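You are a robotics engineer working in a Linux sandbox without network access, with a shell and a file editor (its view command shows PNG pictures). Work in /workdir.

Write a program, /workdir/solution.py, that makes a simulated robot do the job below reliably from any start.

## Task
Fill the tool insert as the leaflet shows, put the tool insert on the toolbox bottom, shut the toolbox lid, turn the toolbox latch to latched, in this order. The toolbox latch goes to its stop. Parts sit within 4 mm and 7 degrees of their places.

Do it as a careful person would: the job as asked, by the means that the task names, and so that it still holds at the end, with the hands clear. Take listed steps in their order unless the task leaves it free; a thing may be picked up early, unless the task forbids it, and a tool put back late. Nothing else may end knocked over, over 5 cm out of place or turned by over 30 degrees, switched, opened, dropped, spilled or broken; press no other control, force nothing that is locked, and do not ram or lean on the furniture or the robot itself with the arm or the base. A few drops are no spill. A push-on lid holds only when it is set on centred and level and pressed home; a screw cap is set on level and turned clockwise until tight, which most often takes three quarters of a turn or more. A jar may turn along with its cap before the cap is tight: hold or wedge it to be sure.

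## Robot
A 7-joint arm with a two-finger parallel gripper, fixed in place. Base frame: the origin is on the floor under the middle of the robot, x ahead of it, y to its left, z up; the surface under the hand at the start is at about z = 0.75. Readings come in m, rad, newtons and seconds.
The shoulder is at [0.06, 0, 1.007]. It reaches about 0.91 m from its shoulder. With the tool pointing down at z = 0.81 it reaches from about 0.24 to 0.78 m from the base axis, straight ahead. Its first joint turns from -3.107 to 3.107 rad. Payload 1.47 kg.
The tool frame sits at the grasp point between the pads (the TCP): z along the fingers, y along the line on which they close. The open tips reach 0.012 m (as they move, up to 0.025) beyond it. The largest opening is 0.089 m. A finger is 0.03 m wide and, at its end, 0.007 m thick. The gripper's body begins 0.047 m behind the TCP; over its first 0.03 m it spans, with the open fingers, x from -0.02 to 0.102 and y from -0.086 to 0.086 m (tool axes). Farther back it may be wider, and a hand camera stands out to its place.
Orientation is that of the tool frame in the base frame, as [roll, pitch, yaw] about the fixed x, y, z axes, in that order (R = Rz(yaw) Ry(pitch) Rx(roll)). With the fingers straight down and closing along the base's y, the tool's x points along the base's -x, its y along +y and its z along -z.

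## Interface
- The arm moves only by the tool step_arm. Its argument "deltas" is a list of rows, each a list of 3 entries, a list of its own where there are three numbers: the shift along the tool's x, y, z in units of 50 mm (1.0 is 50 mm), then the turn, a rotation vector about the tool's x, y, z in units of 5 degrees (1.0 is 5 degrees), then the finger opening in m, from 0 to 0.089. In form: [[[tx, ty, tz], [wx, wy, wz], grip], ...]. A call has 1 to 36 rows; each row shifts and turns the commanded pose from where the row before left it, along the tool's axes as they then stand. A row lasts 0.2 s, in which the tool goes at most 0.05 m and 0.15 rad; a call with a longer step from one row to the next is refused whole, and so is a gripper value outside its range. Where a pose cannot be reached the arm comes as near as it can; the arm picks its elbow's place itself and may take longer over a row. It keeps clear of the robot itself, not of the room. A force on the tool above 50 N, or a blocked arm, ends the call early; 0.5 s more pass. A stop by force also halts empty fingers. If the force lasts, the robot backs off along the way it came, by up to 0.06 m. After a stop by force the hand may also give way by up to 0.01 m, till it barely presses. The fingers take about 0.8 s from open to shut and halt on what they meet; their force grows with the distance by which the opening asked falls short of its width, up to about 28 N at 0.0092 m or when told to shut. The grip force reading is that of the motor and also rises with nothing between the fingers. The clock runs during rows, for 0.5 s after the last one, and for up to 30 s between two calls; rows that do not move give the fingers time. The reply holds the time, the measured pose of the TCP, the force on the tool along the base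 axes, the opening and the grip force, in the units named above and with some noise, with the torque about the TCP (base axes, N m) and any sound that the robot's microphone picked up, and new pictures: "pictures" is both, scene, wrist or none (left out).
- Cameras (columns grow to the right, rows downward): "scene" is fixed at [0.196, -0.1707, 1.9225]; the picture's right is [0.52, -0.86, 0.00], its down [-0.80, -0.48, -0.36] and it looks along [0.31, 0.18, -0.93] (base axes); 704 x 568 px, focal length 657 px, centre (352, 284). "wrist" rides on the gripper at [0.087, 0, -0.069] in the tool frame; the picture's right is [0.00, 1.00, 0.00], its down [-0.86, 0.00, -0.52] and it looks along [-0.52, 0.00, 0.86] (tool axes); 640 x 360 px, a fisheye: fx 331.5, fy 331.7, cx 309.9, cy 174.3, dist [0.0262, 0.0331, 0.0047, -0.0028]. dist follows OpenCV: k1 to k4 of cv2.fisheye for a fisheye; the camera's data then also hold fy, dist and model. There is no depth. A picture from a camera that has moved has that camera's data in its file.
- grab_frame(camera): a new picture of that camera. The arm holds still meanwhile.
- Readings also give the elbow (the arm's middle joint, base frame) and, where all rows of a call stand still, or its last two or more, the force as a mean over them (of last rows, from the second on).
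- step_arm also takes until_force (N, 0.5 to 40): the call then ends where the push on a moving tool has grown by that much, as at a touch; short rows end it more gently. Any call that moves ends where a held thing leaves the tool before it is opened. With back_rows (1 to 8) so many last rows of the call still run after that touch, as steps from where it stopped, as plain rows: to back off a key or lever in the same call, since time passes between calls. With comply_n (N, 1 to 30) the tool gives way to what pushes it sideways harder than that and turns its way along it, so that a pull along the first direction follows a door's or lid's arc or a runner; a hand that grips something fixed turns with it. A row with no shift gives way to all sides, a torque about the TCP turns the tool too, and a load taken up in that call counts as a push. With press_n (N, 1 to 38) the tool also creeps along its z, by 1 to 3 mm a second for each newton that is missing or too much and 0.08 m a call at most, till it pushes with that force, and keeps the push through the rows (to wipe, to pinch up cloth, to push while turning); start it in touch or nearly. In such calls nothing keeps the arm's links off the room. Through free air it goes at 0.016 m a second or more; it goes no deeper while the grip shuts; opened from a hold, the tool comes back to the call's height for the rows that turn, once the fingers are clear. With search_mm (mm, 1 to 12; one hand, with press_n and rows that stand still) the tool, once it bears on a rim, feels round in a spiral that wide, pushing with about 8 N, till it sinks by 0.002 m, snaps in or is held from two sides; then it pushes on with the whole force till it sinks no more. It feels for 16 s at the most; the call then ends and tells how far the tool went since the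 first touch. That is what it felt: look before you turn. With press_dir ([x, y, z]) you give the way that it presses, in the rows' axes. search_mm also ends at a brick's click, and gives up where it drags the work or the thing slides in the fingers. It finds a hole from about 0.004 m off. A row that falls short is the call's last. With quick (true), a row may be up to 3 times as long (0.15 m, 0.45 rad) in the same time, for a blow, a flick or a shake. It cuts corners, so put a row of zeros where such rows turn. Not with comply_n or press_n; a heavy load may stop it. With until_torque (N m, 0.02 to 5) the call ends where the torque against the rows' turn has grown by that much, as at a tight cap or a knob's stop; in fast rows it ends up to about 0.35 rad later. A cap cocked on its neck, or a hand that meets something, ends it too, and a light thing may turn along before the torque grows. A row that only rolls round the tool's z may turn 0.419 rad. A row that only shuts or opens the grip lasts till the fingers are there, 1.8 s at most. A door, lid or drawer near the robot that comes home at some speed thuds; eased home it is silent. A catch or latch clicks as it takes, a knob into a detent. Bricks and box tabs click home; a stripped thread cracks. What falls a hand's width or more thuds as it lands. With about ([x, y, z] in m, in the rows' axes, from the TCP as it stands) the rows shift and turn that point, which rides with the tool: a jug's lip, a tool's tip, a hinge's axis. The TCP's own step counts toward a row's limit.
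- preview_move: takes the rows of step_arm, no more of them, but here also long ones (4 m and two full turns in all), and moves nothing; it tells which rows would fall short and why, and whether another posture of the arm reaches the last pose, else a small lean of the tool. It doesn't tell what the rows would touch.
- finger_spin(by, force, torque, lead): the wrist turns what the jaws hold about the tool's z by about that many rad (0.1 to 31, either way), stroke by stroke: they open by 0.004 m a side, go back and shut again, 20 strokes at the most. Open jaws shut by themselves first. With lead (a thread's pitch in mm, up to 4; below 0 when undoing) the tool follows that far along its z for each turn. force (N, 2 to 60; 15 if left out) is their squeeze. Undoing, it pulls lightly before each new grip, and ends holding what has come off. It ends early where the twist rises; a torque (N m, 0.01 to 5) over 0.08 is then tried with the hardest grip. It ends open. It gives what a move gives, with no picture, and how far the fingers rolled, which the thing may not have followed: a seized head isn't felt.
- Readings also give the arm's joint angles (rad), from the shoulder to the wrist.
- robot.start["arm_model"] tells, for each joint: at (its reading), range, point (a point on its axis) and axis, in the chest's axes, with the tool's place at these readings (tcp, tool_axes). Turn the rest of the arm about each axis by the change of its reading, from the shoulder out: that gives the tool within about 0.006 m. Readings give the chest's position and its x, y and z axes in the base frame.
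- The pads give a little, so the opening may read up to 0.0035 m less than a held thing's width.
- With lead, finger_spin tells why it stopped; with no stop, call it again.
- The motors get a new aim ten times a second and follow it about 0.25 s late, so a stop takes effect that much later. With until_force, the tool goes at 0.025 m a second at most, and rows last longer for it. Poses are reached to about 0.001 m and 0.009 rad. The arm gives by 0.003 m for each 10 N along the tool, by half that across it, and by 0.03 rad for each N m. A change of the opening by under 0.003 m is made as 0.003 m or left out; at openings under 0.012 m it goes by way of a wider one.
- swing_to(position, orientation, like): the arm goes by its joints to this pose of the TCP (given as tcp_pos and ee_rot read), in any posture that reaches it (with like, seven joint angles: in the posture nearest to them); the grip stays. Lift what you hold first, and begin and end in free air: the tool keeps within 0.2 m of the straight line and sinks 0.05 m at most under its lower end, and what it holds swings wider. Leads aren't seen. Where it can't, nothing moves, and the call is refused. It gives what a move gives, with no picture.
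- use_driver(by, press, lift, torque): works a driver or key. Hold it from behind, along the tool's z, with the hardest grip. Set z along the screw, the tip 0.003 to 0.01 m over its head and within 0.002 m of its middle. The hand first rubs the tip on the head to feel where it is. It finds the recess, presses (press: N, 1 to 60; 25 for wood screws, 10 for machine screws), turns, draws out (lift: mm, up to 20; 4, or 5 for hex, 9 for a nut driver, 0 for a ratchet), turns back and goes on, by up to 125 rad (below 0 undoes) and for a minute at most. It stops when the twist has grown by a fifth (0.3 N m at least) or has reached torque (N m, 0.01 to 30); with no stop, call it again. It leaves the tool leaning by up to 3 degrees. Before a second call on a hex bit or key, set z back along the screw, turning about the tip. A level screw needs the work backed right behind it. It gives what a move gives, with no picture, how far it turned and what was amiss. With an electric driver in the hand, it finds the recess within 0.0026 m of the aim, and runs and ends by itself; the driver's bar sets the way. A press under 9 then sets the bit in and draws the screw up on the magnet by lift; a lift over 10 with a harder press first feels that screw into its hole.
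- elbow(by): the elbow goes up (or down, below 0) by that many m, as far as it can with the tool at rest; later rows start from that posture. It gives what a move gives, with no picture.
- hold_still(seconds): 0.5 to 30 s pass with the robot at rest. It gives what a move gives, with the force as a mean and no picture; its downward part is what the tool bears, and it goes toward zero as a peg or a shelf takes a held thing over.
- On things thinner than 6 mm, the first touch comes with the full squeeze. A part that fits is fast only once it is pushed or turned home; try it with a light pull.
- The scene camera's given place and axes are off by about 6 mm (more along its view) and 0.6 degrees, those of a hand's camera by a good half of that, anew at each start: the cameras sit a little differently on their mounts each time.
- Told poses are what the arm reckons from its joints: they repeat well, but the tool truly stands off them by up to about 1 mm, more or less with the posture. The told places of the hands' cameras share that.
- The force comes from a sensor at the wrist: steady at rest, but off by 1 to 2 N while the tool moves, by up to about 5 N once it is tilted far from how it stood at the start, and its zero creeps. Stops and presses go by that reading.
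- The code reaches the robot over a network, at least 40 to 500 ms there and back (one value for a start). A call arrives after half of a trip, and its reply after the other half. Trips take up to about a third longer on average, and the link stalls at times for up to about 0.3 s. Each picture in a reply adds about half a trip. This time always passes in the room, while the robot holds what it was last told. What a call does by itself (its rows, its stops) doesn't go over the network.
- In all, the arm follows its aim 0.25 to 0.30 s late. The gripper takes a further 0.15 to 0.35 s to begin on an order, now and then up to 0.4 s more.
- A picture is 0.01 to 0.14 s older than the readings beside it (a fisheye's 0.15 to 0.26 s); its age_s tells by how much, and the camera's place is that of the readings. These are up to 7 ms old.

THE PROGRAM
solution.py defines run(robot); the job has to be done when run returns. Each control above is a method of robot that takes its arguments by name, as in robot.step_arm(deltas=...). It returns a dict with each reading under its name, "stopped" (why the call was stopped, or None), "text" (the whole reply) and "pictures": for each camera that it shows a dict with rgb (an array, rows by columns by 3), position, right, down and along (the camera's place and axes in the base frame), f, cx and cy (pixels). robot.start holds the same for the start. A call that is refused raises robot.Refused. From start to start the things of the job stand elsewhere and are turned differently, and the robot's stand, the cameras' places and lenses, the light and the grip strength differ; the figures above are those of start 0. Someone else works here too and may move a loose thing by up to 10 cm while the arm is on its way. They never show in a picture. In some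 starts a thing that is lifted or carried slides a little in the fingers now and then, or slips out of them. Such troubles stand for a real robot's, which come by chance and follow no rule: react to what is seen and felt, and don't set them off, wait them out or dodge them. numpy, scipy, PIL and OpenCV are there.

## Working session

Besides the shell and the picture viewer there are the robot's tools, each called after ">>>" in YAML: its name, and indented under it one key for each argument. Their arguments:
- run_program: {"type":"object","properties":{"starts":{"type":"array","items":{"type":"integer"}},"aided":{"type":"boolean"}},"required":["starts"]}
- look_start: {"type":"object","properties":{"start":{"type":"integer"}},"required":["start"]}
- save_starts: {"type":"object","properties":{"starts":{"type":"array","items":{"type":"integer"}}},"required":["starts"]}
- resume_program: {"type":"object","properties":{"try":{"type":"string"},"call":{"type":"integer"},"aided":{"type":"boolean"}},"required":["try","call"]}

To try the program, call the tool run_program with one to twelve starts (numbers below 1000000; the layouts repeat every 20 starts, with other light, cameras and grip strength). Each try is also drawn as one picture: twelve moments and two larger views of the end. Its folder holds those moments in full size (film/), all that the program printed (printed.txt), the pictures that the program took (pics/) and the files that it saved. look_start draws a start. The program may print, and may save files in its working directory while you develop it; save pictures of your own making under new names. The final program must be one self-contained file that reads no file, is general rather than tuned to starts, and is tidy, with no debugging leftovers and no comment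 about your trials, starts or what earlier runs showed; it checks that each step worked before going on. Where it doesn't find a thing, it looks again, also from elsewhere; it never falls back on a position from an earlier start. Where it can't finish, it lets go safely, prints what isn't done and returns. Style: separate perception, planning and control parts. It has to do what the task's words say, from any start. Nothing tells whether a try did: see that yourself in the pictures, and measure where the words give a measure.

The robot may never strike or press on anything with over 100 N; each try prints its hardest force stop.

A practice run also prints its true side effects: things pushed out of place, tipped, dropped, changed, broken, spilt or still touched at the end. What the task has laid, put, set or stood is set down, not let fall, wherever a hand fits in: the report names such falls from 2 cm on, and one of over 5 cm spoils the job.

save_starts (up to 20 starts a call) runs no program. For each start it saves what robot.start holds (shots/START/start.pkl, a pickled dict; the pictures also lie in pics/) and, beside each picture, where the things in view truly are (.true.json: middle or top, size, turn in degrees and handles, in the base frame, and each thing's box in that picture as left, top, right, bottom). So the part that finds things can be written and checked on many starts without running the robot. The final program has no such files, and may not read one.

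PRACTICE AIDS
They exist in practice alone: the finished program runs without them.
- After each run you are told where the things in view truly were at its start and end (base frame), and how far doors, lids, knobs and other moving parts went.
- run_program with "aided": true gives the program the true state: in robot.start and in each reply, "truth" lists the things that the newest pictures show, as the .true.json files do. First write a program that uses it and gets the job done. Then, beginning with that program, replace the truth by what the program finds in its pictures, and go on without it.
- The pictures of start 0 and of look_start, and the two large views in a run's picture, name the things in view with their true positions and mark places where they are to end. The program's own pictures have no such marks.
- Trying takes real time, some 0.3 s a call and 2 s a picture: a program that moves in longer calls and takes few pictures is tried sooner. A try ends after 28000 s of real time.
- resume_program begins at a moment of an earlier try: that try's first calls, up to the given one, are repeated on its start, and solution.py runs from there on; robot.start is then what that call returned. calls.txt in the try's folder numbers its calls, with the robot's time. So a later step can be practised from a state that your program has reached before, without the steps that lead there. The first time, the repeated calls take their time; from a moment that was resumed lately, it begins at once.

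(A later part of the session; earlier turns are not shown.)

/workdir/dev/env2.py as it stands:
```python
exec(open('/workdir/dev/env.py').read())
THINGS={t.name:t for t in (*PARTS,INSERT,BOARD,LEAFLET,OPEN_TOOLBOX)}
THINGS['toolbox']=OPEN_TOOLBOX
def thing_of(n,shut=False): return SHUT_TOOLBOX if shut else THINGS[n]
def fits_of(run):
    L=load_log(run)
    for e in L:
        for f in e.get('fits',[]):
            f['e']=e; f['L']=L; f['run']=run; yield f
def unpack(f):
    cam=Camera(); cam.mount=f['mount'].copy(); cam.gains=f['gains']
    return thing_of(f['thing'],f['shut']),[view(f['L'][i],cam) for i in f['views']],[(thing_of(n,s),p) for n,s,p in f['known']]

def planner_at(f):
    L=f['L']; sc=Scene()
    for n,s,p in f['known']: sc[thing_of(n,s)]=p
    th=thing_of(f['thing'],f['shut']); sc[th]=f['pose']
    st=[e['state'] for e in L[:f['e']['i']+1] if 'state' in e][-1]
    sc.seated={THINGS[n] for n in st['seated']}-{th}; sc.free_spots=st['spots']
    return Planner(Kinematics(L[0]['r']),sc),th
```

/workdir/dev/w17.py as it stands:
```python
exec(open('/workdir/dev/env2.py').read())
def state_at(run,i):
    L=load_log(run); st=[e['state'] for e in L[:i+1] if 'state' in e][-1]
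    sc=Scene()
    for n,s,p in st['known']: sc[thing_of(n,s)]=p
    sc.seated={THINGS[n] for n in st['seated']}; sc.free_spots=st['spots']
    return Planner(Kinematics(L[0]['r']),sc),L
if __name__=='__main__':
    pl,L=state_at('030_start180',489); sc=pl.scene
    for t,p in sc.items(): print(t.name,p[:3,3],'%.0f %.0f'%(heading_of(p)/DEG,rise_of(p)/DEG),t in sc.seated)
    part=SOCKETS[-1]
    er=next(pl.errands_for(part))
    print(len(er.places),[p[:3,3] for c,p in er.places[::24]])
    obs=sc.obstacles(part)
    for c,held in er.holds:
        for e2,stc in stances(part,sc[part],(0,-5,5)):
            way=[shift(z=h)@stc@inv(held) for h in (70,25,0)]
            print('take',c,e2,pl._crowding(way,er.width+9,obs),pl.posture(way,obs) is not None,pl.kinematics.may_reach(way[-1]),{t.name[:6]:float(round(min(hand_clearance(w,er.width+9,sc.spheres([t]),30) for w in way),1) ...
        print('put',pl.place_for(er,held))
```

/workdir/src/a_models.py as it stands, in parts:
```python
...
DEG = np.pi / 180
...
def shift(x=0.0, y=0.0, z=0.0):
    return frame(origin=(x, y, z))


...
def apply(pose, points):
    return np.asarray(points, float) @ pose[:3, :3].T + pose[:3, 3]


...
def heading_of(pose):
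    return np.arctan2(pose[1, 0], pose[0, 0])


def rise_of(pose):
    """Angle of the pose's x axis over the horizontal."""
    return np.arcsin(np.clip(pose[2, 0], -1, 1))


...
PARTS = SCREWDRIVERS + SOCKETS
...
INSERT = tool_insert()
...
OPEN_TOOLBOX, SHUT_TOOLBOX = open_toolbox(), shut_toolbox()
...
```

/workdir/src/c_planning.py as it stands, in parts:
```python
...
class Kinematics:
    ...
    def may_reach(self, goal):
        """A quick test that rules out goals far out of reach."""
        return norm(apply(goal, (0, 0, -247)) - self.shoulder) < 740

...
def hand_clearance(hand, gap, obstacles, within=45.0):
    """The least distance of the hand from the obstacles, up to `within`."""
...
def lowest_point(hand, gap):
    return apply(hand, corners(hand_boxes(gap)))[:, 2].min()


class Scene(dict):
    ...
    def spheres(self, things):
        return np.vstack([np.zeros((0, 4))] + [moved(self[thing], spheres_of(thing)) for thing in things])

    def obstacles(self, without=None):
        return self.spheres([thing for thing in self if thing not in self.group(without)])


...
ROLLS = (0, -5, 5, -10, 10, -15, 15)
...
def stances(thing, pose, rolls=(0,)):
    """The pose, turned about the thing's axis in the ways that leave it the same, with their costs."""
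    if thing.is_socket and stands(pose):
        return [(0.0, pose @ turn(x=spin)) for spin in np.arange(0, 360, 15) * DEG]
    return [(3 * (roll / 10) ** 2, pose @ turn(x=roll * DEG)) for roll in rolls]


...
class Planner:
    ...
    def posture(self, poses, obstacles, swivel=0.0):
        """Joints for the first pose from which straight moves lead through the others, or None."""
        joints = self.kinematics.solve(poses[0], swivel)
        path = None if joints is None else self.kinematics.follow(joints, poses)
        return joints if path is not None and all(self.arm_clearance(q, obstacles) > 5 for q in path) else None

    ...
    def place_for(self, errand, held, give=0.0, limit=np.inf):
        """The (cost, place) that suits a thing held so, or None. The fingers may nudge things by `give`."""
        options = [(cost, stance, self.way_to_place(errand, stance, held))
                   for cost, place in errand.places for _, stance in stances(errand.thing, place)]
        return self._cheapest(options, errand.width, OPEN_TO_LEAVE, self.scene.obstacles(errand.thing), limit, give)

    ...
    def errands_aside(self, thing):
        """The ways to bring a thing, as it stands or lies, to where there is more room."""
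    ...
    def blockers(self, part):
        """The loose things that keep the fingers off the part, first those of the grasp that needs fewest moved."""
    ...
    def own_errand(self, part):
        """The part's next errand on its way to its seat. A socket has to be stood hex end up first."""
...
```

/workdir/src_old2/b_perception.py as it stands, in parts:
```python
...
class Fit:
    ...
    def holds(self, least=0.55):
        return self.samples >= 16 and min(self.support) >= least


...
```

>>> run_program:
  starts: [180,184,188,194,191,192,193,195,196,199]
  aided: true

```text
start 180: the program ran to its end; ended at 1515 s after 525 calls; force stops 0; side effects: none; picture: runs/031_start180/film.png
truly, at the start (base frame, m): tool insert middle [0.482, 0.04, 0.782], turned -17.0 degrees; big cross-head screwdriver middle [0.495, -0.257, 0.76], turned -97.0 degrees; mains tester screwdriver middle [0.589, -0.204, 0.756], turned -58.0 degrees; slim flat screwdriver middle [0.622, -0.36, 0.755], turned -75.0 degrees; slim cross-head screwdriver middle [0.499, -0.47, 0.755], turned 47.0 degrees; red wrench socket middle [0.681, 0.008, 0.771], turned 12.0 degrees; yellow wrench socket middle [0.667, 0.046, 0.771], turned 28.0 degrees; green wrench socket middle [0.698, -0.041, 0.771], turned -90.0 degrees; white wrench socket middle [0.642, -0.041, 0.771], turned -90.0 degrees; purple wrench socket middle [0.718, 0.011, 0.771], turned 109.0 degrees; pink wrench socket middle [0.642, 0.005, 0.771], turned -90.0 degrees; toolbox lid middle [0.685, 0.293, 0.897], turned to 120.0 degrees (shut 0.0, open 120.0); toolbox latch middle [0.481, 0.351, 0.81], turned to 160.0 degrees (shut 0.0, open 160.0); left tray link middle [0.631, 0.443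, 0.851], turned to 120.0 degrees (shut 0.0, open 120.0); toolbox tray middle [0.636, 0.311, 0.866], turned to 120.0 degrees (shut 0.0, open 120.0); toolbox middle [0.552, 0.33, 0.797], turned -106.0 degrees
truly, at the end (base frame, m): toolbox lid middle [0.553, 0.329, 0.871], turned to -0.0 degrees (shut 0.0, open 120.0); toolbox latch middle [0.475, 0.351, 0.846], turned to -0.0 degrees (shut 0.0, open 160.0); toolbox handle middle [0.581, 0.321, 0.88], turned to -0.0 degrees (shut 0.0, open 90.0); toolbox middle [0.55, 0.33, 0.797], turned -106.0 degrees
truly, parts that move: toolbox lid turns from 0 (shut) to 120 (open) degrees: 120 at the start, -0 to 120 on the way, -0 at the end; toolbox latch turns from 0 (shut) to 160 (open) degrees: 160 at the start, -0 to 160 on the way, -0 at the end; left tray link turns from 0 (shut) to 120 (open) degrees: 120 at the start, -0 to 120 on the way, -0 at the end; toolbox tray turns from 0 (shut) to 120 (open) degrees: 120 at the start, -0 to 120 on the way, -0 at the end; right tray link turns from 0 (shut) to 120 (open) degrees: 120 at the start, 120 to 120 on the way, 120 at the end; tester flag label turns from 0 (shut) to 170 (open) degrees: 4 at the start, -4.7 to 4.1 on the way, -4.2 at the end; toolbox handle turns from 0 (shut) to 90 (open) degrees: -0 at the start, -0 to -0 on the way, -0 at the end
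Setback: the big cross-head screwdriver slipped out of the fingers
Setback: the pink socket slipped out of the fingers
Setback: the purple socket slipped out of the fingers
Done.

start 184: the program ran to its end; ended at 2569 s after 932 calls; force stops 0; side effects: none; picture: runs/031_start184/film.png
truly, at the start (base frame, m): tool insert middle [0.484, -0.34, 0.782], turned -129.0 degrees; big cross-head screwdriver middle [0.28, -0.447, 0.76], turned -100.0 degrees; mains tester screwdriver middle [0.435, -0.524, 0.756], turned -133.0 degrees; slim flat screwdriver middle [0.321, -0.581, 0.755], turned 49.0 degrees; slim cross-head screwdriver middle [0.123, -0.643, 0.755], turned -34.0 degrees; red wrench socket middle [0.603, -0.455, 0.771], turned -135.0 degrees; yellow wrench socket middle [0.586, -0.37, 0.771], turned -71.0 degrees; green wrench socket middle [0.571, -0.487, 0.771], turned -135.0 degrees; white wrench socket middle [0.552, -0.463, 0.771], turned 27.0 degrees; purple wrench socket middle [0.586, -0.428, 0.771], turned 139.0 degrees; pink wrench socket middle [0.547, -0.404, 0.771], turned 140.0 degrees; toolbox bottom top [0.731, -0.155, 0.754], turned -136.0 degrees; toolbox lid middle [0.833, -0.26, 0.897], turned to 120.0 degrees (shut 0.0, open 120.0); toolbox latch middle [0.685, -0.108, 0.81], turned to 160.0 degrees (shut 0.0, open 160.0)
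truly, at the end (base frame, m): toolbox lid middle [0.742, -0.165, 0.871], turned to -0.0 degrees (shut 0.0, open 120.0); toolbox latch middle [0.687, -0.105, 0.846], turned to -0.0 degrees (shut 0.0, open 160.0); toolbox handle middle [0.761, -0.186, 0.88], turned to -0.0 degrees (shut 0.0, open 90.0); toolbox middle [0.739, -0.162, 0.797], turned -137.0 degrees
truly, parts that move: toolbox lid turns from 0 (shut) to 120 (open) degrees: 120 at the start, -0 to 120 on the way, -0 at the end; toolbox latch turns from 0 (shut) to 160 (open) degrees: 160 at the start, -0 to 160 on the way, -0 at the end; right tray link turns from 0 (shut) to 120 (open) degrees: 120 at the start, -0 to 120 on the way, -0 at the end; toolbox tray turns from 0 (shut) to 120 (open) degrees: 120 at the start, -0 to 120 on the way, -0 at the end; tester flag label turns from 0 (shut) to 170 (open) degrees: 4 at the start, -7 to 4.1 on the way, -6.4 at the end; left tray link turns from 0 (shut) to 120 (open) degrees: 120 at the start, 120 to 120 on the way, 120 at the end; toolbox handle turns from 0 (shut) to 90 (open) degrees: -0 at the start, -0 to -0 on the way, -0 at the end
Setback: the slim cross-head screwdriver slipped out of the fingers
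Setback: the green socket slipped out of the fingers
Setback: the green socket isn't where it was
Setback: the green socket can't be found
Setback: the green socket isn't where it was
Setback: the green socket can't be found
Setback: the green socket slipped out of the fingers
Setback: the yellow socket slipped out of the fingers
Setback: the hand was stopped on its way
Setback: the hand was stopped on its way
Setback: the hand was stopped on its way
Setback: the arm couldn't swing over
Setback: the arm couldn't swing over
Setback: the arm couldn't swing over
Setback: the arm couldn't swing over
Setback: the arm couldn't swing over
Done.

start 188: the program ran to its end; ended at 1437 s after 559 calls; force stops 0; side effects: none; picture: runs/031_start188/film.png
truly, at the start (base frame, m): tool insert middle [0.507, 0.008, 0.782], turned 70.0 degrees; big cross-head screwdriver middle [0.482, -0.221, 0.76], turned -68.0 degrees; mains tester screwdriver middle [0.618, -0.229, 0.756], turned -28.0 degrees; slim flat screwdriver middle [0.523, -0.359, 0.755], turned 173.0 degrees; slim cross-head screwdriver middle [0.515, -0.453, 0.755], turned 25.0 degrees; red wrench socket middle [0.717, -0.012, 0.771], turned 11.0 degrees; yellow wrench socket middle [0.672, 0.014, 0.771], turned 174.0 degrees; green wrench socket middle [0.63, 0.054, 0.771], turned -55.0 degrees; white wrench socket middle [0.642, -0.041, 0.771], turned -90.0 degrees; purple wrench socket middle [0.698, 0.051, 0.771], turned -90.0 degrees; pink wrench socket middle [0.642, 0.005, 0.771], turned -90.0 degrees; toolbox lid middle [0.683, 0.393, 0.897], turned to 120.0 degrees (shut 0.0, open 120.0); toolbox latch middle [0.487, 0.312, 0.81], turned to 160.0 degrees (shut 0.0,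 open 160.0)
truly, at the end (base frame, m): tool insert middle [0.511, 0.009, 0.782], turned 69.0 degrees; big cross-head screwdriver middle [0.531, -0.031, 0.77], turned 69.0 degrees; mains tester screwdriver middle [0.508, -0.01, 0.769], turned -111.0 degrees; slim flat screwdriver middle [0.479, -0.023, 0.768], turned 69.0 degrees; slim cross-head screwdriver middle [0.467, 0.005, 0.768], turned -111.0 degrees; red wrench socket middle [0.422, 0.209, 0.762], turned 155.0 degrees; yellow wrench socket middle [0.355, 0.296, 0.762], turned -41.0 degrees; green wrench socket middle [0.566, 0.062, 0.766], turned 170.0 degrees; white wrench socket middle [0.642, -0.041, 0.771], turned -90.0 degrees; purple wrench socket middle [0.516, 0.096, 0.762], turned 65.0 degrees; pink wrench socket middle [0.577, 0.09, 0.766], turned 163.0 degrees; toolbox lid middle [0.683, 0.393, 0.897], turned to 120.0 degrees (shut 0.0, open 120.0); tester flag label middle [0.482, -0.02, 0.77], turned to -3.1 degrees (shut 0.0, open 170.0); right tray link middle [0.647, 0.237, 0.851], turned to 120.0 degrees (shut 0.0, open 120.0); socket board middle [0.67, 0.005, 0.754], turned -90.0 degrees; toolbox middle [0.556, 0.341, 0.797], turned -68.0 degrees
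truly, parts that move: toolbox lid turns from 0 (shut) to 120 (open) degrees: 120 at the start, 120 to 120 on the way, 120 at the end; toolbox latch turns from 0 (shut) to 160 (open) degrees: 160 at the start, 160 to 160 on the way, 160 at the end; right tray link turns from 0 (shut) to 120 (open) degrees: 120 at the start, 120 to 120 on the way, 120 at the end; toolbox tray turns from 0 (shut) to 120 (open) degrees: 120 at the start, 120 to 120 on the way, 120 at the end; tester flag label turns from 0 (shut) to 170 (open) degrees: 4 at the start, -3.3 to 4.1 on the way, -3.1 at the end; left tray link turns from 0 (shut) to 120 (open) degrees: 120 at the start, 120 to 120 on the way, 120 at the end
Setback: the big cross-head screwdriver slipped out of the fingers
Setback: the red socket slipped out of the fingers
Setback: the purple socket slipped out of the fingers
Setback: the purple socket slipped out of the fingers
Setback: the hand was stopped on its way
Setback: the hand was stopped on its way
Setback: the hand was stopped on its way
Setback: the hand was stopped on its way
Setback: the hand was stopped on its way
Setback: the hand was stopped on its way
Setback: the hand was stopped on its way
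Setback: the hand was stopped on its way
Setback: the hand was stopped on its way
Setback: the hand was stopped on its way
Setback: the hand was stopped on its way
Setback: the hand was stopped on its way
Setback: the hand was stopped on its way
Setback: the hand was stopped on its way
Not done: filling the tool insert, putting the insert into the toolbox, shutting the lid, latching the toolbox (the hand was stopped on its way).

start 194: the program ran to its end; ended at 1174 s after 462 calls; force stops 0; side effects: none; picture: runs/031_start194/film.png
truly, at the start (base frame, m): tool insert middle [0.584, 0.093, 0.782], turned -87.0 degrees; big cross-head screwdriver middle [0.532, -0.142, 0.76], turned -73.0 degrees; mains tester screwdriver middle [0.656, -0.136, 0.756], turned -55.0 degrees; slim flat screwdriver middle [0.621, -0.27, 0.755], turned -157.0 degrees; slim cross-head screwdriver middle [0.542, -0.349, 0.755], turned 12.0 degrees; red wrench socket middle [0.729, 0.118, 0.771], turned -15.0 degrees; yellow wrench socket middle [0.699, 0.154, 0.771], turned -93.0 degrees; green wrench socket middle [0.751, 0.059, 0.771], turned -93.0 degrees; white wrench socket middle [0.695, 0.062, 0.771], turned -93.0 degrees; purple wrench socket middle [0.755, 0.151, 0.771], turned -93.0 degrees; pink wrench socket middle [0.697, 0.108, 0.771], turned -93.0 degrees; toolbox bottom top [0.639, 0.391, 0.754], turned -97.0 degrees; toolbox lid middle [0.784, 0.373, 0.897], turned to 120.0 degrees (shut 0.0, open 120.0); toolbox latch middle [0.574, 0.399, 0.81], turned to 160.0 degrees (shut 0.0, open 160.0); right tray link middle [0.676, 0.255, 0.851], turned to 120.0 degrees (shut 0.0, open 120.0)
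truly, at the end (base frame, m): toolbox lid middle [0.651, 0.392, 0.871], turned to -0.0 degrees (shut 0.0, open 120.0); toolbox latch middle [0.57, 0.403, 0.846], turned to -0.0 degrees (shut 0.0, open 160.0); toolbox handle middle [0.679, 0.388, 0.88], turned to -0.0 degrees (shut 0.0, open 90.0); toolbox middle [0.648, 0.393, 0.797], turned -98.0 degrees
truly, parts that move: toolbox lid turns from 0 (shut) to 120 (open) degrees: 120 at the start, -0 to 120 on the way, -0 at the end; toolbox latch turns from 0 (shut) to 160 (open) degrees: 160 at the start, -0 to 160 on the way, -0 at the end; right tray link turns from 0 (shut) to 120 (open) degrees: 120 at the start, -0 to 120 on the way, -0 at the end; toolbox tray turns from 0 (shut) to 120 (open) degrees: 120 at the start, -0 to 120 on the way, -0 at the end; tester flag label turns from 0 (shut) to 170 (open) degrees: 4 at the start, -8.4 to 4.1 on the way, -8.1 at the end; left tray link turns from 0 (shut) to 120 (open) degrees: 120 at the start, 120 to 120 on the way, 120 at the end; toolbox handle turns from 0 (shut) to 90 (open) degrees: -0 at the start, -0 to -0 on the way, -0 at the end
Setback: the slim flat screwdriver slipped out of the fingers
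Setback: the red socket slipped out of the fingers
Setback: the purple socket slipped out of the fingers
Done.

start 191: the program ran to its end; ended at 1431 s after 569 calls; force stops 0; side effects: none; picture: runs/031_start191/film.png
truly, at the start (base frame, m): tool insert middle [0.525, 0.104, 0.782], turned -84.0 degrees; big cross-head screwdriver middle [0.464, -0.12, 0.76], turned -72.0 degrees; mains tester screwdriver middle [0.605, -0.098, 0.756], turned -32.0 degrees; slim flat screwdriver middle [0.611, -0.269, 0.755], turned 93.0 degrees; slim cross-head screwdriver middle [0.611, -0.385, 0.755], turned 12.0 degrees; red wrench socket middle [0.698, 0.105, 0.771], turned -90.0 degrees; yellow wrench socket middle [0.642, 0.151, 0.771], turned -90.0 degrees; green wrench socket middle [0.687, 0.07, 0.771], turned -72.0 degrees; white wrench socket middle [0.642, 0.059, 0.771], turned -90.0 degrees; purple wrench socket middle [0.698, 0.151, 0.771], turned -90.0 degrees; pink wrench socket middle [0.642, 0.105, 0.771], turned -90.0 degrees; toolbox bottom top [0.559, 0.421, 0.754], turned -114.0 degrees; toolbox lid middle [0.693, 0.363, 0.897], turned to 120.0 degrees (shut 0.0, open 120.0); toolbox latch middle [0.498, 0.448, 0.81], turned to 160.0 degrees (shut 0.0, open 160.0)
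truly, at the end (base frame, m): toolbox lid middle [0.571, 0.416, 0.871], turned to -0.0 degrees (shut 0.0, open 120.0); toolbox latch middle [0.497, 0.449, 0.846], turned to -0.0 degrees (shut 0.0, open 160.0); toolbox handle middle [0.598, 0.404, 0.88], turned to -0.0 degrees (shut 0.0, open 90.0); toolbox middle [0.568, 0.417, 0.797], turned -114.0 degrees
truly, parts that move: toolbox lid turns from 0 (shut) to 120 (open) degrees: 120 at the start, -0 to 120 on the way, -0 at the end; toolbox latch turns from 0 (shut) to 160 (open) degrees: 160 at the start, -0 to 160 on the way, -0 at the end; right tray link turns from 0 (shut) to 120 (open) degrees: 120 at the start, 120 to 120 on the way, 120 at the end; toolbox tray turns from 0 (shut) to 120 (open) degrees: 120 at the start, -0 to 120 on the way, -0 at the end; tester flag label turns from 0 (shut) to 170 (open) degrees: 4 at the start, -28.1 to 4.2 on the way, -27.6 at the end; toolbox handle turns from 0 (shut) to 90 (open) degrees: 0.1 at the start, -0 to 0.1 on the way, -0 at the end; left tray link turns from 0 (shut) to 120 (open) degrees: 120 at the start, -0 to 120 on the way, -0 at the end
Setback: the mains tester slipped out of the fingers
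Setback: the pink socket slipped out of the fingers
Setback: the purple socket slipped out of the fingers
Done.

start 192: the program ran to its end; ended at 1839 s after 639 calls; force stops 0; side effects: none; picture: runs/031_start192/film.png
truly, at the start (base frame, m): tool insert middle [0.579, 0.015, 0.782], turned -95.0 degrees; big cross-head screwdriver middle [0.52, -0.216, 0.76], turned -81.0 degrees; mains tester screwdriver middle [0.612, -0.207, 0.756], turned -70.0 degrees; slim flat screwdriver middle [0.528, -0.403, 0.755], turned 87.0 degrees; slim cross-head screwdriver middle [0.619, -0.437, 0.755], turned 63.0 degrees; red wrench socket middle [0.726, 0.003, 0.771], turned -3.0 degrees; yellow wrench socket middle [0.692, 0.051, 0.771], turned -90.0 degrees; green wrench socket middle [0.748, -0.041, 0.771], turned -90.0 degrees; white wrench socket middle [0.672, 0.011, 0.771], turned -75.0 degrees; purple wrench socket middle [0.748, 0.051, 0.771], turned -90.0 degrees; pink wrench socket middle [0.763, 0.017, 0.771], turned 25.0 degrees; toolbox lid middle [0.775, 0.294, 0.897], turned to 120.0 degrees (shut 0.0, open 120.0); toolbox latch middle [0.575, 0.364, 0.81], turned to 160.0 degrees (shut 0.0, open 160.0)
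truly, at the end (base frame, m): toolbox lid middle [0.652, 0.342, 0.871], turned to -0.0 degrees (shut 0.0, open 120.0); toolbox latch middle [0.576, 0.372, 0.846], turned to -0.0 degrees (shut 0.0, open 160.0); toolbox handle middle [0.679, 0.332, 0.88], turned to -0.0 degrees (shut 0.0, open 90.0); toolbox middle [0.649, 0.344, 0.797], turned -111.0 degrees
truly, parts that move: toolbox lid turns from 0 (shut) to 120 (open) degrees: 120 at the start, -0 to 120 on the way, -0 at the end; toolbox latch turns from 0 (shut) to 160 (open) degrees: 160 at the start, 0 to 160 on the way, -0 at the end; right tray link turns from 0 (shut) to 120 (open) degrees: 120 at the start, -0 to 120 on the way, -0 at the end; toolbox tray turns from 0 (shut) to 120 (open) degrees: 120 at the start, -0 to 120 on the way, -0 at the end; tester flag label turns from 0 (shut) to 170 (open) degrees: 4 at the start, -3.6 to 4.1 on the way, -3.1 at the end; left tray link turns from 0 (shut) to 120 (open) degrees: 120 at the start, -0 to 120 on the way, -0 at the end; toolbox handle turns from 0 (shut) to 90 (open) degrees: -0 at the start, -0 to -0 on the way, -0 at the end
Setback: the big cross-head screwdriver slipped out of the fingers
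Setback: the tool insert isn't where it was
Setback: the yellow socket slipped out of the fingers
Setback: the hand was stopped on its way
Setback: the hand was stopped on its way
Setback: the hand was stopped on its way
Setback: the hand was stopped on its way
Setback: the pink socket slipped out of the fingers
Done.

start 193: the program ran to its end; ended at 1227 s after 467 calls; force stops 0; side effects: none; picture: runs/031_start193/film.png
truly, at the start (base frame, m): tool insert middle [0.538, 0.008, 0.782], turned -83.0 degrees; big cross-head screwdriver middle [0.496, -0.227, 0.76], turned -80.0 degrees; mains tester screwdriver middle [0.599, -0.238, 0.756], turned -50.0 degrees; slim flat screwdriver middle [0.503, -0.404, 0.755], turned 63.0 degrees; slim cross-head screwdriver middle [0.634, -0.46, 0.755], turned 69.0 degrees; red wrench socket middle [0.698, 0.005, 0.771], turned -90.0 degrees; yellow wrench socket middle [0.642, 0.051, 0.771], turned -90.0 degrees; green wrench socket middle [0.698, -0.041, 0.771], turned -90.0 degrees; white wrench socket middle [0.642, -0.041, 0.771], turned -90.0 degrees; purple wrench socket middle [0.671, 0.047, 0.771], turned 91.0 degrees; pink wrench socket middle [0.668, 0.015, 0.771], turned -7.0 degrees; toolbox bottom top [0.563, 0.324, 0.754], turned -94.0 degrees; toolbox lid middle [0.709, 0.313, 0.897], turned to 120.0 degrees (shut 0.0, open 120.0); toolbox latch middle [0.498, 0.329, 0.81], turned to 160.0 degrees (shut 0.0, open 160.0); tester flag label middle [0.596, -0.265, 0.754], turned to 4.0 degrees (shut 0.0, open 170.0)
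truly, at the end (base frame, m): tool insert middle [0.54, 0.009, 0.782], turned -83.0 degrees; big cross-head screwdriver middle [0.505, 0.034, 0.77], turned -83.0 degrees; mains tester screwdriver middle [0.535, 0.026, 0.769], turned 97.0 degrees; slim flat screwdriver middle [0.554, 0.053, 0.768], turned -83.0 degrees; slim cross-head screwdriver middle [0.577, 0.033, 0.768], turned 97.0 degrees; red wrench socket middle [0.582, -0.055, 0.766], turned -148.0 degrees; green wrench socket middle [0.516, -0.064, 0.766], turned -55.0 degrees; white wrench socket middle [0.642, -0.041, 0.771], turned -90.0 degrees; purple wrench socket middle [0.553, -0.089, 0.766], turned 15.0 degrees; pink wrench socket middle [0.52, -0.093, 0.766], turned 32.0 degrees; toolbox lid middle [0.709, 0.313, 0.897], turned to 120.0 degrees (shut 0.0, open 120.0); toolbox latch middle [0.498, 0.329, 0.81], turned to 160.0 degrees (shut 0.0, open 160.0); socket board middle [0.67, 0.005, 0.754], turned -90.0 degrees; right tray link middle [0.606, 0.191, 0.851], turned to 120.0 degrees (shut 0.0, open 120.0); tester flag label middle [0.552, 0.047, 0.773], turned to -13.1 degrees (shut 0.0, open 170.0); leaflet middle [0.868, -0.119, 0.883], turned -94.0 degrees
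truly, parts that move: toolbox lid turns from 0 (shut) to 120 (open) degrees: 120 at the start, 120 to 120 on the way, 120 at the end; toolbox latch turns from 0 (shut) to 160 (open) degrees: 160 at the start, 160 to 160 on the way, 160 at the end; tester flag label turns from 0 (shut) to 170 (open) degrees: 4 at the start, -13.2 to 4.1 on the way, -13.1 at the end; right tray link turns from 0 (shut) to 120 (open) degrees: 120 at the start, 120 to 120 on the way, 120 at the end; toolbox tray turns from 0 (shut) to 120 (open) degrees: 120 at the start, 120 to 120 on the way, 120 at the end
Setback: the slim flat screwdriver slipped out of the fingers
Setback: the fingers have no room
Setback: the purple socket slipped out of the fingers
Setback: the fingers have no room
Setback: the fingers have no room
Setback: the fingers have no room
Setback: the fingers have no room
Setback: the fingers have no room
Setback: the fingers have no room
Setback: the fingers have no room
Setback: the fingers have no room
Setback: the fingers have no room
Setback: the fingers have no room
Setback: the fingers have no room
Setback: the fingers have no room
Setback: the fingers have no room
Setback: the fingers have no room
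Setback: the fingers have no room
Setback: the fingers have no room
Setback: the fingers have no room
Setback: the fingers have no room
Not done: filling the tool insert, putting the insert into the toolbox, shutting the lid, latching the toolbox (the fingers have no room).

start 195: the program ran to its end; ended at 1862 s after 614 calls; force stops 0; side effects: none; picture: runs/031_start195/film.png
truly, at the start (base frame, m): tool insert middle [0.544, 0.023, 0.782], turned -91.0 degrees; big cross-head screwdriver middle [0.504, -0.223, 0.76], turned -88.0 degrees; mains tester screwdriver middle [0.628, -0.178, 0.756], turned -65.0 degrees; slim flat screwdriver middle [0.451, -0.328, 0.755], turned 97.0 degrees; slim cross-head screwdriver middle [0.501, -0.464, 0.755], turned 20.0 degrees; red wrench socket middle [0.698, 0.005, 0.771], turned -90.0 degrees; yellow wrench socket middle [0.642, 0.051, 0.771], turned -90.0 degrees; green wrench socket middle [0.698, -0.041, 0.771], turned -90.0 degrees; white wrench socket middle [0.642, -0.041, 0.771], turned -90.0 degrees; purple wrench socket middle [0.698, 0.051, 0.771], turned -90.0 degrees; pink wrench socket middle [0.642, 0.005, 0.771], turned -90.0 degrees; toolbox bottom top [0.59, 0.335, 0.754], turned -75.0 degrees; toolbox lid middle [0.732, 0.372, 0.897], turned to 120.0 degrees (shut 0.0, open 120.0); toolbox latch middle [0.526, 0.319, 0.81], turned to 160.0 degrees (shut 0.0, open 160.0)
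truly, at the end (base frame, m): toolbox lid middle [0.605, 0.337, 0.871], turned to -0.0 degrees (shut 0.0, open 120.0); toolbox latch middle [0.525, 0.317, 0.846], turned to -0.0 degrees (shut 0.0, open 160.0); toolbox handle middle [0.633, 0.344, 0.88], turned to -0.0 degrees (shut 0.0, open 90.0); toolbox middle [0.601, 0.336, 0.797], turned -76.0 degrees; socket board middle [0.67, 0.005, 0.754], turned -90.0 degrees
truly, parts that move: toolbox lid turns from 0 (shut) to 120 (open) degrees: 120 at the start, -0 to 120 on the way, -0 at the end; toolbox latch turns from 0 (shut) to 160 (open) degrees: 160 at the start, -0 to 160 on the way, -0 at the end; right tray link turns from 0 (shut) to 120 (open) degrees: 120 at the start, -0 to 120 on the way, -0 at the end; toolbox tray turns from 0 (shut) to 120 (open) degrees: 120 at the start, -0 to 120 on the way, -0 at the end; tester flag label turns from 0 (shut) to 170 (open) degrees: 4 at the start, -3.8 to 4.1 on the way, -3.2 at the end; left tray link turns from 0 (shut) to 120 (open) degrees: 120 at the start, 120 to 120 on the way, 120 at the end; toolbox handle turns from 0 (shut) to 90 (open) degrees: -0 at the start, -0 to -0 on the way, -0 at the end
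Setback: the big cross-head screwdriver slipped out of the fingers
Setback: the red socket slipped out of the fingers
Setback: the pink socket slipped out of the fingers
Setback: the pink socket slipped out of the fingers
Setback: the purple socket slipped out of the fingers
Setback: the green socket isn't where it was
Done.

start 196: the program ran to its end; ended at 643 s after 170 calls; force stops 0; side effects: none; picture: runs/031_start196/film.png
truly, at the start (base frame, m): tool insert middle [0.574, 0.039, 0.782], turned -84.0 degrees; big cross-head screwdriver middle [0.512, -0.211, 0.76], turned -69.0 degrees; mains tester screwdriver middle [0.627, -0.189, 0.756], turned -42.0 degrees; slim flat screwdriver middle [0.545, -0.351, 0.755], turned 167.0 degrees; slim cross-head screwdriver middle [0.599, -0.453, 0.755], turned 62.0 degrees; red wrench socket middle [0.748, 0.005, 0.771], turned -90.0 degrees; yellow wrench socket middle [0.692, 0.051, 0.771], turned -90.0 degrees; green wrench socket middle [0.748, -0.041, 0.771], turned -90.0 degrees; white wrench socket middle [0.692, -0.041, 0.771], turned -90.0 degrees; purple wrench socket middle [0.767, 0.047, 0.771], turned -90.0 degrees; pink wrench socket middle [0.692, 0.005, 0.771], turned -90.0 degrees; toolbox bottom top [0.617, 0.344, 0.754], turned -86.0 degrees; toolbox lid middle [0.763, 0.354, 0.897], turned to 120.0 degrees (shut 0.0, open 120.0); toolbox latch middle [0.551, 0.34, 0.81], turned to 160.0 degrees (shut 0.0, open 160.0)
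truly, at the end (base frame, m): tool insert middle [0.575, 0.039, 0.782], turned -84.0 degrees; big cross-head screwdriver middle [0.539, 0.067, 0.77], turned -84.0 degrees; mains tester screwdriver middle [0.627, -0.189, 0.756], turned -42.0 degrees; slim flat screwdriver middle [0.648, 0.148, 0.755], turned -70.0 degrees; slim cross-head screwdriver middle [0.599, -0.453, 0.755], turned 62.0 degrees; red wrench socket middle [0.748, 0.005, 0.771], turned -90.0 degrees; yellow wrench socket middle [0.692, 0.051, 0.771], turned -90.0 degrees; green wrench socket middle [0.748, -0.041, 0.771], turned -90.0 degrees; white wrench socket middle [0.692, -0.041, 0.771], turned -90.0 degrees; purple wrench socket middle [0.767, 0.047, 0.771], turned -90.0 degrees; pink wrench socket middle [0.692, 0.005, 0.771], turned -90.0 degrees; toolbox bottom top [0.617, 0.344, 0.754], turned -86.0 degrees; toolbox lid middle [0.763, 0.354, 0.897], turned to 120.0 degrees (shut 0.0, open 120.0); toolbox latch middle [0.551, 0.34, 0.81], turned to 160.0 degrees (shut 0.0, open 160.0); right tray link middle [0.679, 0.218, 0.851], turned to 120.0 degrees (shut 0.0, open 120.0); socket board middle [0.72, 0.005, 0.754], turned -90.0 degrees
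truly, parts that move: toolbox lid turns from 0 (shut) to 120 (open) degrees: 120 at the start, 120 to 120 on the way, 120 at the end; toolbox latch turns from 0 (shut) to 160 (open) degrees: 160 at the start, 160 to 160 on the way, 160 at the end; right tray link turns from 0 (shut) to 120 (open) degrees: 120 at the start, 120 to 120 on the way, 120 at the end; toolbox tray turns from 0 (shut) to 120 (open) degrees: 120 at the start, 120 to 120 on the way, 120 at the end; tester flag label turns from 0 (shut) to 170 (open) degrees: 4 at the start, 4 to 4 on the way, 4 at the end
Setback: the slim flat screwdriver slipped out of the fingers
Setback: the fingers have no room
Setback: the fingers have no room
Setback: the fingers have no room
Setback: the fingers have no room
Setback: the fingers have no room
Setback: the fingers have no room
Setback: the fingers have no room
Setback: the fingers have no room
Setback: the fingers have no room
Setback: the fingers have no room
Setback: the fingers have no room
Setback: the fingers have no room
Setback: the fingers have no room
Setback: the fingers have no room
Setback: the fingers have no room
Setback: the fingers have no room
Setback: the fingers have no room
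Not done: filling the tool insert, putting the insert into the toolbox, shutting the lid, latching the toolbox (the fingers have no room).

start 199: the program ran to its end; ended at 1695 s after 627 calls; force stops 0; side effects: none; picture: runs/031_start199/film.png
truly, at the start (base frame, m): tool insert middle [0.585, -0.029, 0.782], turned -90.0 degrees; big cross-head screwdriver middle [0.517, -0.246, 0.76], turned -58.0 degrees; mains tester screwdriver middle [0.672, -0.228, 0.756], turned -67.0 degrees; slim flat screwdriver middle [0.654, -0.358, 0.755], turned -22.0 degrees; slim cross-head screwdriver middle [0.577, -0.507, 0.755], turned 2.0 degrees; red wrench socket middle [0.671, -0.083, 0.771], turned 169.0 degrees; yellow wrench socket middle [0.692, 0.001, 0.771], turned -90.0 degrees; green wrench socket middle [0.748, -0.091, 0.771], turned -90.0 degrees; white wrench socket middle [0.707, -0.083, 0.771], turned 32.0 degrees; purple wrench socket middle [0.748, 0.001, 0.771], turned -90.0 degrees; pink wrench socket middle [0.651, -0.046, 0.759], turned 89.0 degrees; toolbox bottom top [0.623, 0.271, 0.754], turned -99.0 degrees; toolbox lid middle [0.767, 0.247, 0.897], turned to 120.0 degrees (shut 0.0, open 120.0); toolbox latch middle [0.558, 0.281, 0.81], turned to 160.0 degrees (shut 0.0, open 160.0)
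truly, at the end (base frame, m): toolbox lid middle [0.634, 0.267, 0.871], turned to -0.0 degrees (shut 0.0, open 120.0); toolbox latch middle [0.554, 0.281, 0.846], turned to -0.0 degrees (shut 0.0, open 160.0); toolbox handle middle [0.662, 0.262, 0.88], turned to -0.0 degrees (shut 0.0, open 90.0); toolbox middle [0.631, 0.268, 0.797], turned -100.0 degrees
truly, parts that move: toolbox lid turns from 0 (shut) to 120 (open) degrees: 120 at the start, -0 to 120 on the way, -0 at the end; toolbox latch turns from 0 (shut) to 160 (open) degrees: 160 at the start, -0 to 160 on the way, -0 at the end; toolbox tray turns from 0 (shut) to 120 (open) degrees: 120 at the start, -0 to 120 on the way, -0 at the end; right tray link turns from 0 (shut) to 120 (open) degrees: 120 at the start, 120 to 120 on the way, 120 at the end; tester flag label turns from 0 (shut) to 170 (open) degrees: 4 at the start, -2.4 to 4.1 on the way, -2.3 at the end; left tray link turns from 0 (shut) to 120 (open) degrees: 120 at the start, -0 to 120 on the way, -0 at the end; toolbox handle turns from 0 (shut) to 90 (open) degrees: -0 at the start, -0 to -0 on the way, -0 at the end
Setback: the big cross-head screwdriver slipped out of the fingers
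Setback: the green socket isn't where it was
Setback: the pink socket slipped out of the fingers
Setback: the white socket slipped out of the fingers
Done.
```

```bash
cd /workdir; cat > dev/flow.sh <<'E'
#!/bin/bash
# flow.sh RUN [from] : the run's steps on one line
grep -E '^(==|!!|DROP|Not)' runs/$1/p.txt | grep -v -E '== (find|back_off)' | awk -v f=${2:-0} '{ if (match($0,/@[0-9]+/)) n=substr($0,RSTART+1,RLENGTH-1)+0; if (n>=f) printf "%s | ", $0} END{print ""}' | sed 's/== //g; s/socket//g; s/screwdriver/sd/g; s/SETBACK the//g; s/ out of the fingers//g; s/ on its way//g; s/  */ /g' | cut -c1-${3:-1800}
E
chmod +x dev/flow.sh; for s in 188 193 196; do echo "--- $s"; dev/flow.sh 031_start$s 45 2600; done
```

```text
--- 188
seat slim flat sd @47 | take slim flat sd @51 | put @60 slim flat sd | seat slim cross-head sd @69 | take slim cross-head sd @73 | put @82 slim cross-head sd | seat mains tester @93 | take mains tester @97 | put @106 mains tester | seat green @115 | take green @121 | put @130 green | seat yellow @139 | take yellow @143 | put @152 yellow | seat red @168 | take red @174 | DROP red | !! red slipped @187 | seat red @188 | take red @200 | put @210 red | seat red @220 | take red @224 | put @233 red | seat pink @242 | take pink @248 | put @257 pink | seat purple @274 | take purple @278 | !! purple slipped @287 | seat purple @289 | take purple @295 | DROP purple | !! purple slipped @310 | seat purple @311 | take red @356 | put @365 red | seat purple @373 | take yellow @379 | put @388 yellow | seat purple @398 | take purple @402 | !! hand was stopped @406 | seat purple @407 | take purple @411 | !! hand was stopped @415 | seat purple @416 | take purple @420 | !! hand was stopped @426 | seat purple @427 | take purple @433 | !! hand was stopped @439 | seat purple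 @440 | take purple @444 | !! hand was stopped @448 | seat purple @449 | take purple @453 | !! hand was stopped @459 | seat purple @460 | take purple @464 | !! hand was stopped @470 | seat purple @472 | take purple @478 | !! hand was stopped @484 | seat purple @486 | take purple @492 | !! hand was stopped @498 | seat purple @500 | take purple @504 | !! hand was stopped @510 | seat purple @512 | take purple @516 | !! hand was stopped @520 | seat purple @521 | take purple @527 | !! hand was stopped @533 | seat purple @535 | take purple @539 | !! hand was stopped @545 | seat purple @547 | take purple @551 | !! hand was stopped @557 | 
--- 193
seat slim flat sd @46 | take slim flat sd @52 | DROP slim flat sd | !! slim flat sd slipped @65 | seat slim flat sd @66 | !! fingers have no room @82 | seat slim flat sd @83 | take slim flat sd @87 | put @96 slim flat sd | seat slim cross-head sd @105 | take slim cross-head sd @109 | put @118 slim cross-head sd | seat mains tester @127 | take mains tester @133 | put @142 mains tester | seat green @153 | take green @159 | put @168 green | seat yellow @179 | take yellow @185 | put @196 yellow | seat red @207 | take red @213 | put @222 red | seat pink @231 | take pink @235 | put @244 pink | seat purple @261 | take purple @267 | DROP purple | !! purple slipped @280 | seat purple @281 | take purple @289 | put @298 purple | seat purple @306 | take purple @310 | put @320 purple | seat purple @330 | take purple @334 | put @343 purple | seat white @352 | !! fingers have no room @366 | seat white @366 | !! fingers have no room @370 | seat white @370 | !! fingers have no room @374 | seat white @374 | !! fingers have no room @387 | seat white @387 | !! fingers have no room @393 | seat white @393 | !! fingers have no room @401 | seat white @401 | !!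 fingers have no room @405 | seat white @405 | !! fingers have no room @409 | seat white @409 | !! fingers have no room @413 | seat white @413 | !! fingers have no room @417 | seat white @417 | !! fingers have no room @423 | seat white @423 | !! fingers have no room @429 | seat white @429 | !! fingers have no room @435 | seat white @435 | !! fingers have no room @441 | seat white @441 | !! fingers have no room @445 | seat white @445 | !! fingers have no room @459 | seat white @459 | !! fingers have no room @463 | seat white @463 | !! fingers have no room @467 | 
--- 196
seat slim flat sd @48 | take slim flat sd @54 | DROP slim flat sd | !! slim flat sd slipped @67 | seat slim flat sd @68 | !! fingers have no room @76 | seat slim flat sd @76 | !! fingers have no room @80 | seat slim flat sd @80 | !! fingers have no room @84 | seat slim flat sd @84 | !! fingers have no room @88 | seat slim flat sd @88 | !! fingers have no room @94 | seat slim flat sd @95 | !! fingers have no room @101 | seat slim flat sd @101 | !! fingers have no room @105 | seat slim flat sd @105 | !! fingers have no room @111 | seat slim flat sd @112 | !! fingers have no room @118 | seat slim flat sd @118 | !! fingers have no room @124 | seat slim flat sd @125 | !! fingers have no room @131 | seat slim flat sd @131 | !! fingers have no room @135 | seat slim flat sd @135 | !! fingers have no room @139 | seat slim flat sd @139 | !! fingers have no room @143 | seat slim flat sd @143 | !! fingers have no room @147 | seat slim flat sd @147 | !! fingers have no room @153 | seat slim flat sd @154 | !! fingers have no room @170 | 
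```

```bash
cd /workdir; grep -v '^   #' runs/031_start193/p.txt | cut -c1-130 | awk '/seat white socket @352/{f=1} /@374/{f=0} f' | grep -v NONE | head -30; cat > dev/w26.py <<'E'
# w26.py RUN call partword : why no grasp
__name__='x'
exec(open('/workdir/dev/w17.py').read())
pl,L=state_at(sys.argv[1],int(sys.argv[2])); sc=pl.scene; part=[p for p in PARTS if p.name.startswith(sys.argv[3])][0]
T=L[int(sys.argv[2])]['truth']
for t,p in sc.items():
    if t not in sc.seated: print(t.name,p[:3,3],'%.0f %.0f'%(heading_of(p)/DEG,rise_of(p)/DEG),'true',T.get(NAMES.get(t),{}).get('centre'),T.get(NAMES.get(t),{}).get('tilt'),'| insert',apply(inv(sc[INSERT]),p[:3,3]).round(),'box',apply(inv(sc[OPEN_TOOLBOX]),p[:3,3]).round())
print('seated',[t.name[:6] for t in sc.seated],'blockers',[t.name for t in pl.blockers(part)])
for e in (pl.own_errand(part),*pl.errands_aside(part)):
    rows=[]
    for c,held in e.holds:
        for _,stc in stances(part,sc[part],ROLLS):
            way=[shift(z=h)@stc@inv(held) for h in (70,25,0)]
            rooms={t.name[:6]:float(round(min(hand_clearance(w,e.width+9,sc.spheres([t]),3.5) for w in way),1)) for t in sc if t is not part}
            rows.append((min(rooms.values()),{k:v for k,v in rooms.items() if v<1},way,round(lowest_point(way[-1],e.width+9)-750,1)))
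    rows.sort(key=lambda r:-r[0]); ok=[r for r in rows if r[0]>0.3 and r[3]>0.4]
    print('   ',len(rows),'clear',len(ok),'may_reach',sum(pl.kinematics.may_reach(r[2][-1]) for r in ok),'posture',sum(pl.posture(r[2],sc.obstacles(part)) is not None for r in ok),'places',len(e.places),sum(pl.place_for(e,h) is not None for c,h in e.holds[:45]),[r[1] for r in rows if pl.kinematics.may_reach(r[2][-1])][:2])
E
export OMP_NUM_THREADS=1 OPENBLAS_NUM_THREADS=1; python dev/w26.py 031_start193 370 white 2>&1 | cut -c1-220 | tail -12; python dev/w26.py 031_start196 80 "slim flat" 2>&1 | cut -c1-220 | grep -v socket | tail -12;  python dev/w26.py 031_start188 407 purple 2>&1 | cut -c1-220 | tail -12
```

```text
== seat white socket @352 
== find white socket @352 
  fit fit_nea white sock FAIL
  detect white sock [55 84] c1.00 s0.4 [794.9  85.9 758. ] -88/0 2.1s
  fit fit_nea white sock ok [52] c1.00 s0.0 [ -1.7  -1.9   0.   -0.   -0.  -11. ]
!! SETBACK the fingers have no room @366
== back_off  @366 
== seat white socket @366 
== find white socket @366 
  fit fit_nea white sock ok [77] c1.00 s0.0 [ -0.4   1.8  -0.   -0.    0.  -14.4]
!! SETBACK the fingers have no room @370
== back_off  @370 
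== seat white socket @370 
== find white socket @370 
  fit fit_nea white sock ok [51] c0.60 s0.0 [-1.9 -3.6 -0.   0.  -0.  -7.2]
  detect white sock [74] c1.00 s0.0 [795.3  86.2 758. ] -82/0 2.5s
open toolbox [560.   324.09 750.  ] -3 0 true None None | insert [-311.   59.   -3.] box [0. 0. 0.]
leaflet [ 768.   -123.91  750.  ] 0 0 true None None | insert [160. 209.  -3.] box [ 231. -437.    0.]
tool insert [540.69   8.49 753.5 ] -83 0 true None None | insert [0. 0. 0.] box [  -3. -316.    3.]
board [670.44   2.41 750.  ] 180 -0 true None None | insert [ 22. 128.  -3.] box [ 127. -315.   -0.]
white socket [795.13  86.01 758.  ] -84 -0 true [0.642, -0.041, 0.771] 0 | insert [-45. 262.   5.] box [ 247. -225.    8.]
seated ['red so', 'purple', 'slim c', 'green ', 'big cr', 'slim f', 'yellow', 'pink s', 'mains '] blockers []
    14 clear 0 may_reach 0 posture 0 places 4 2 [{'leafle': -34.6}]
    1302 clear 0 may_reach 0 posture 0 places 8 45 [{'leafle': -10.1}, {'leafle': -11.6}]
    252 clear 0 may_reach 0 posture 0 places 8 36 [{'leafle': -11.9}, {'leafle': -11.9}]
open toolbox [624.1  339.99 750.  ] 0 0 true None None | insert [-296.   76.   -4.] box [0. 0. 0.]
leaflet [ 840.1  -132.01  750.  ] -12 0 true None None | insert [194. 249.  -4.] box [ 216. -472.    0.]
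tool insert [574.89  38.54 753.5 ] -85 0 true None None | insert [0. 0. 0.] box [ -49. -301.    4.]
board [719.41   4.65 750.  ] 180 0 true None None | insert [ 47. 141.  -4.] box [  95. -335.    0.]
slim flat screwdriver [647.11 147.26 755.4 ] -71 0 true [0.648, 0.148, 0.755] 0 | insert [-102.   82.    2.] box [  23. -193.    5.]
slim cross-head screwdriver [ 597.93 -454.5   755.3 ] 62 -3 true [0.599, -0.453, 0.755] 3 | insert [493. -22.   2.] box [ -26. -794.    5.]
mains tester [ 626.98 -190.05  756.5 ] -42 -2 true [0.627, -0.189, 0.756] 2 | insert [232.  31.   3.] box [   3. -530.    6.]
seated ['big cr'] blockers []
    651 clear 0 may_reach 0 posture 0 places 1 24 [{'open t': -3.1, 'tool i': -2.1}, {'open t': -3.5, 'tool i': -0.3}]
    1232 clear 0 may_reach 0 posture 0 places 8 45 [{'open t': -1.6, 'tool i': -0.3}, {'open t': -1.8, 'tool i': -0.3}]
open toolbox [551.8  339.99 750.  ] 18 0 true None None | insert [325.  73.  -4.] box [0. 0. 0.]
leaflet [ 751.8  -116.01  750.  ] 0 0 true None None | insert [ -36. -270.   -4.] box [  49. -495.    0.]
tool insert [510.27   9.17 753.5 ] 70 0 true None None | insert [0. 0. 0.] box [-142. -302.    4.]
board [671.75   5.04 750.  ] -180 -0 true None None | insert [  51. -153.   -4.] box [  11. -356.    0.]
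yellow socket [356.78 296.97 762.5 ] 135 90 true [0.355, 0.296, 0.762] 0 | insert [219. 242.   9.] box [-199.   19.   12.]
red socket [423.53 209.99 762.5 ] 120 90 true [0.422, 0.209, 0.762] 0 | insert [160. 150.   9.] box [-162.  -84.   12.]
purple socket [514.67  96.32 762.  ] 156 0 true [0.512, 0.097, 0.762] 89 | insert [84. 25.  8.] box [-111. -220.   12.]
white socket [636.17 -43.08 762.5 ] 140 -90 true [0.642, -0.041, 0.771] 0 | insert [  -7. -136.    9.] box [ -38. -390.   13.]
seated ['slim c', 'green ', 'big cr', 'slim f', 'pink s', 'mains '] blockers []
    14 clear 0 may_reach 0 posture 0 places 4 2 [{'tool i': -3.8}, {'tool i': -4.1}]
    1372 clear 8 may_reach 8 posture 8 places 8 45 [{}, {}]
    252 clear 9 may_reach 9 posture 9 places 8 36 [{}, {}]
```

```bash
cd /workdir; grep -n 'white' runs/031_start193/p.txt | grep -v NONE | cut -c1-120 | head -32; python dev/see.py 031_start193 352 374 fit_near white 2>&1 | cut -c1-200 | tail -5
```

```text
42:  detect white sock [80 89] c0.50 s0.7 [642.7 -42.1 771.5] 172/90 26.6s
289:  fit fit_nea white sock ok [82 88] c0.58 s0.9 [-0.9 -0.4  1.   0.   0.   0. ]
337:  fit fit_nea white sock ok [74] c0.79 s0.0 [-0.3  0.4 -0.   0.   0.   0. ]
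386:  fit fit_nea white sock ok [79] c0.42 s0.0 [ 0.1 -0.2 -0.   0.   0.   0. ]
429:  fit fit_nea white sock ok [75 74] c0.59 s0.2 [-0.2  0.8  0.5  0.   0.   0. ]
488:  fit fit_nea white sock ok [62 74] c0.20 s0.5 [-1.4 -1.8  1.2  0.   0.   0. ]
489:  detect white sock [69] c1.00 s0.0 [803.5  77.6 762.5] -109/-90 3.9s
632:== seat white socket @352 
633:== find white socket @352 
642:  fit fit_nea white sock FAIL
643:  detect white sock [55 84] c1.00 s0.4 [794.9  85.9 758. ] -88/0 2.1s
650:  fit fit_nea white sock ok [52] c1.00 s0.0 [ -1.7  -1.9   0.   -0.   -0.  -11. ]
654:== seat white socket @366 
655:== find white socket @366 
660:  fit fit_nea white sock ok [77] c1.00 s0.0 [ -0.4   1.8  -0.   -0.    0.  -14.4]
663:== seat white socket @370 
664:== find white socket @370 
669:  fit fit_nea white sock ok [51] c0.60 s0.0 [-1.9 -3.6 -0.   0.  -0.  -7.2]
670:  detect white sock [74] c1.00 s0.0 [795.3  86.2 758. ] -82/0 2.5s
673:== seat white socket @374 
674:== find white socket @374 
679:  fit fit_nea white sock FAIL
683:  fit fit_nea white sock ok [74] c0.91 s0.0 [ 1.   0.8  0.   0.  -0.   0.4]
691:  fit fit_nea white sock ok [82] c1.00 s0.0 [-1.8 -4.8 -0.   0.   0.  -7.1]
694:== seat white socket @387 
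695:== find white socket @387 
702:  fit fit_nea white sock ok [61] c1.00 s0.0 [-2.   1.  -0.  -0.  -0.   5.9]
704:  hex white  -98/0 -0.03
707:== seat white socket @393 
708:== find white socket @393 
717:  fit fit_nea white sock ok [86] c1.00 s0.0 [ 0.6 -0.2 -0.   0.   0.  -4.5]
718:  hex white  -88/0 0.00
366 fit_nea True est [-37.9   0.4 136.4] rise -0 true [133.7 -92.4  93.5] tilt 0 yaw -90.0 gap 20.7
370 fit_nea True est [-37.   -0.3 136.2] rise -0 true [139.9 -80.9  91.8] tilt 0 yaw -90.0 gap 20.7
374 fit_nea True est [-28.7   0.4 135.1] rise -0 true [140.7 -79.5  91.5] tilt 0 yaw -90.0 gap 20.7
```

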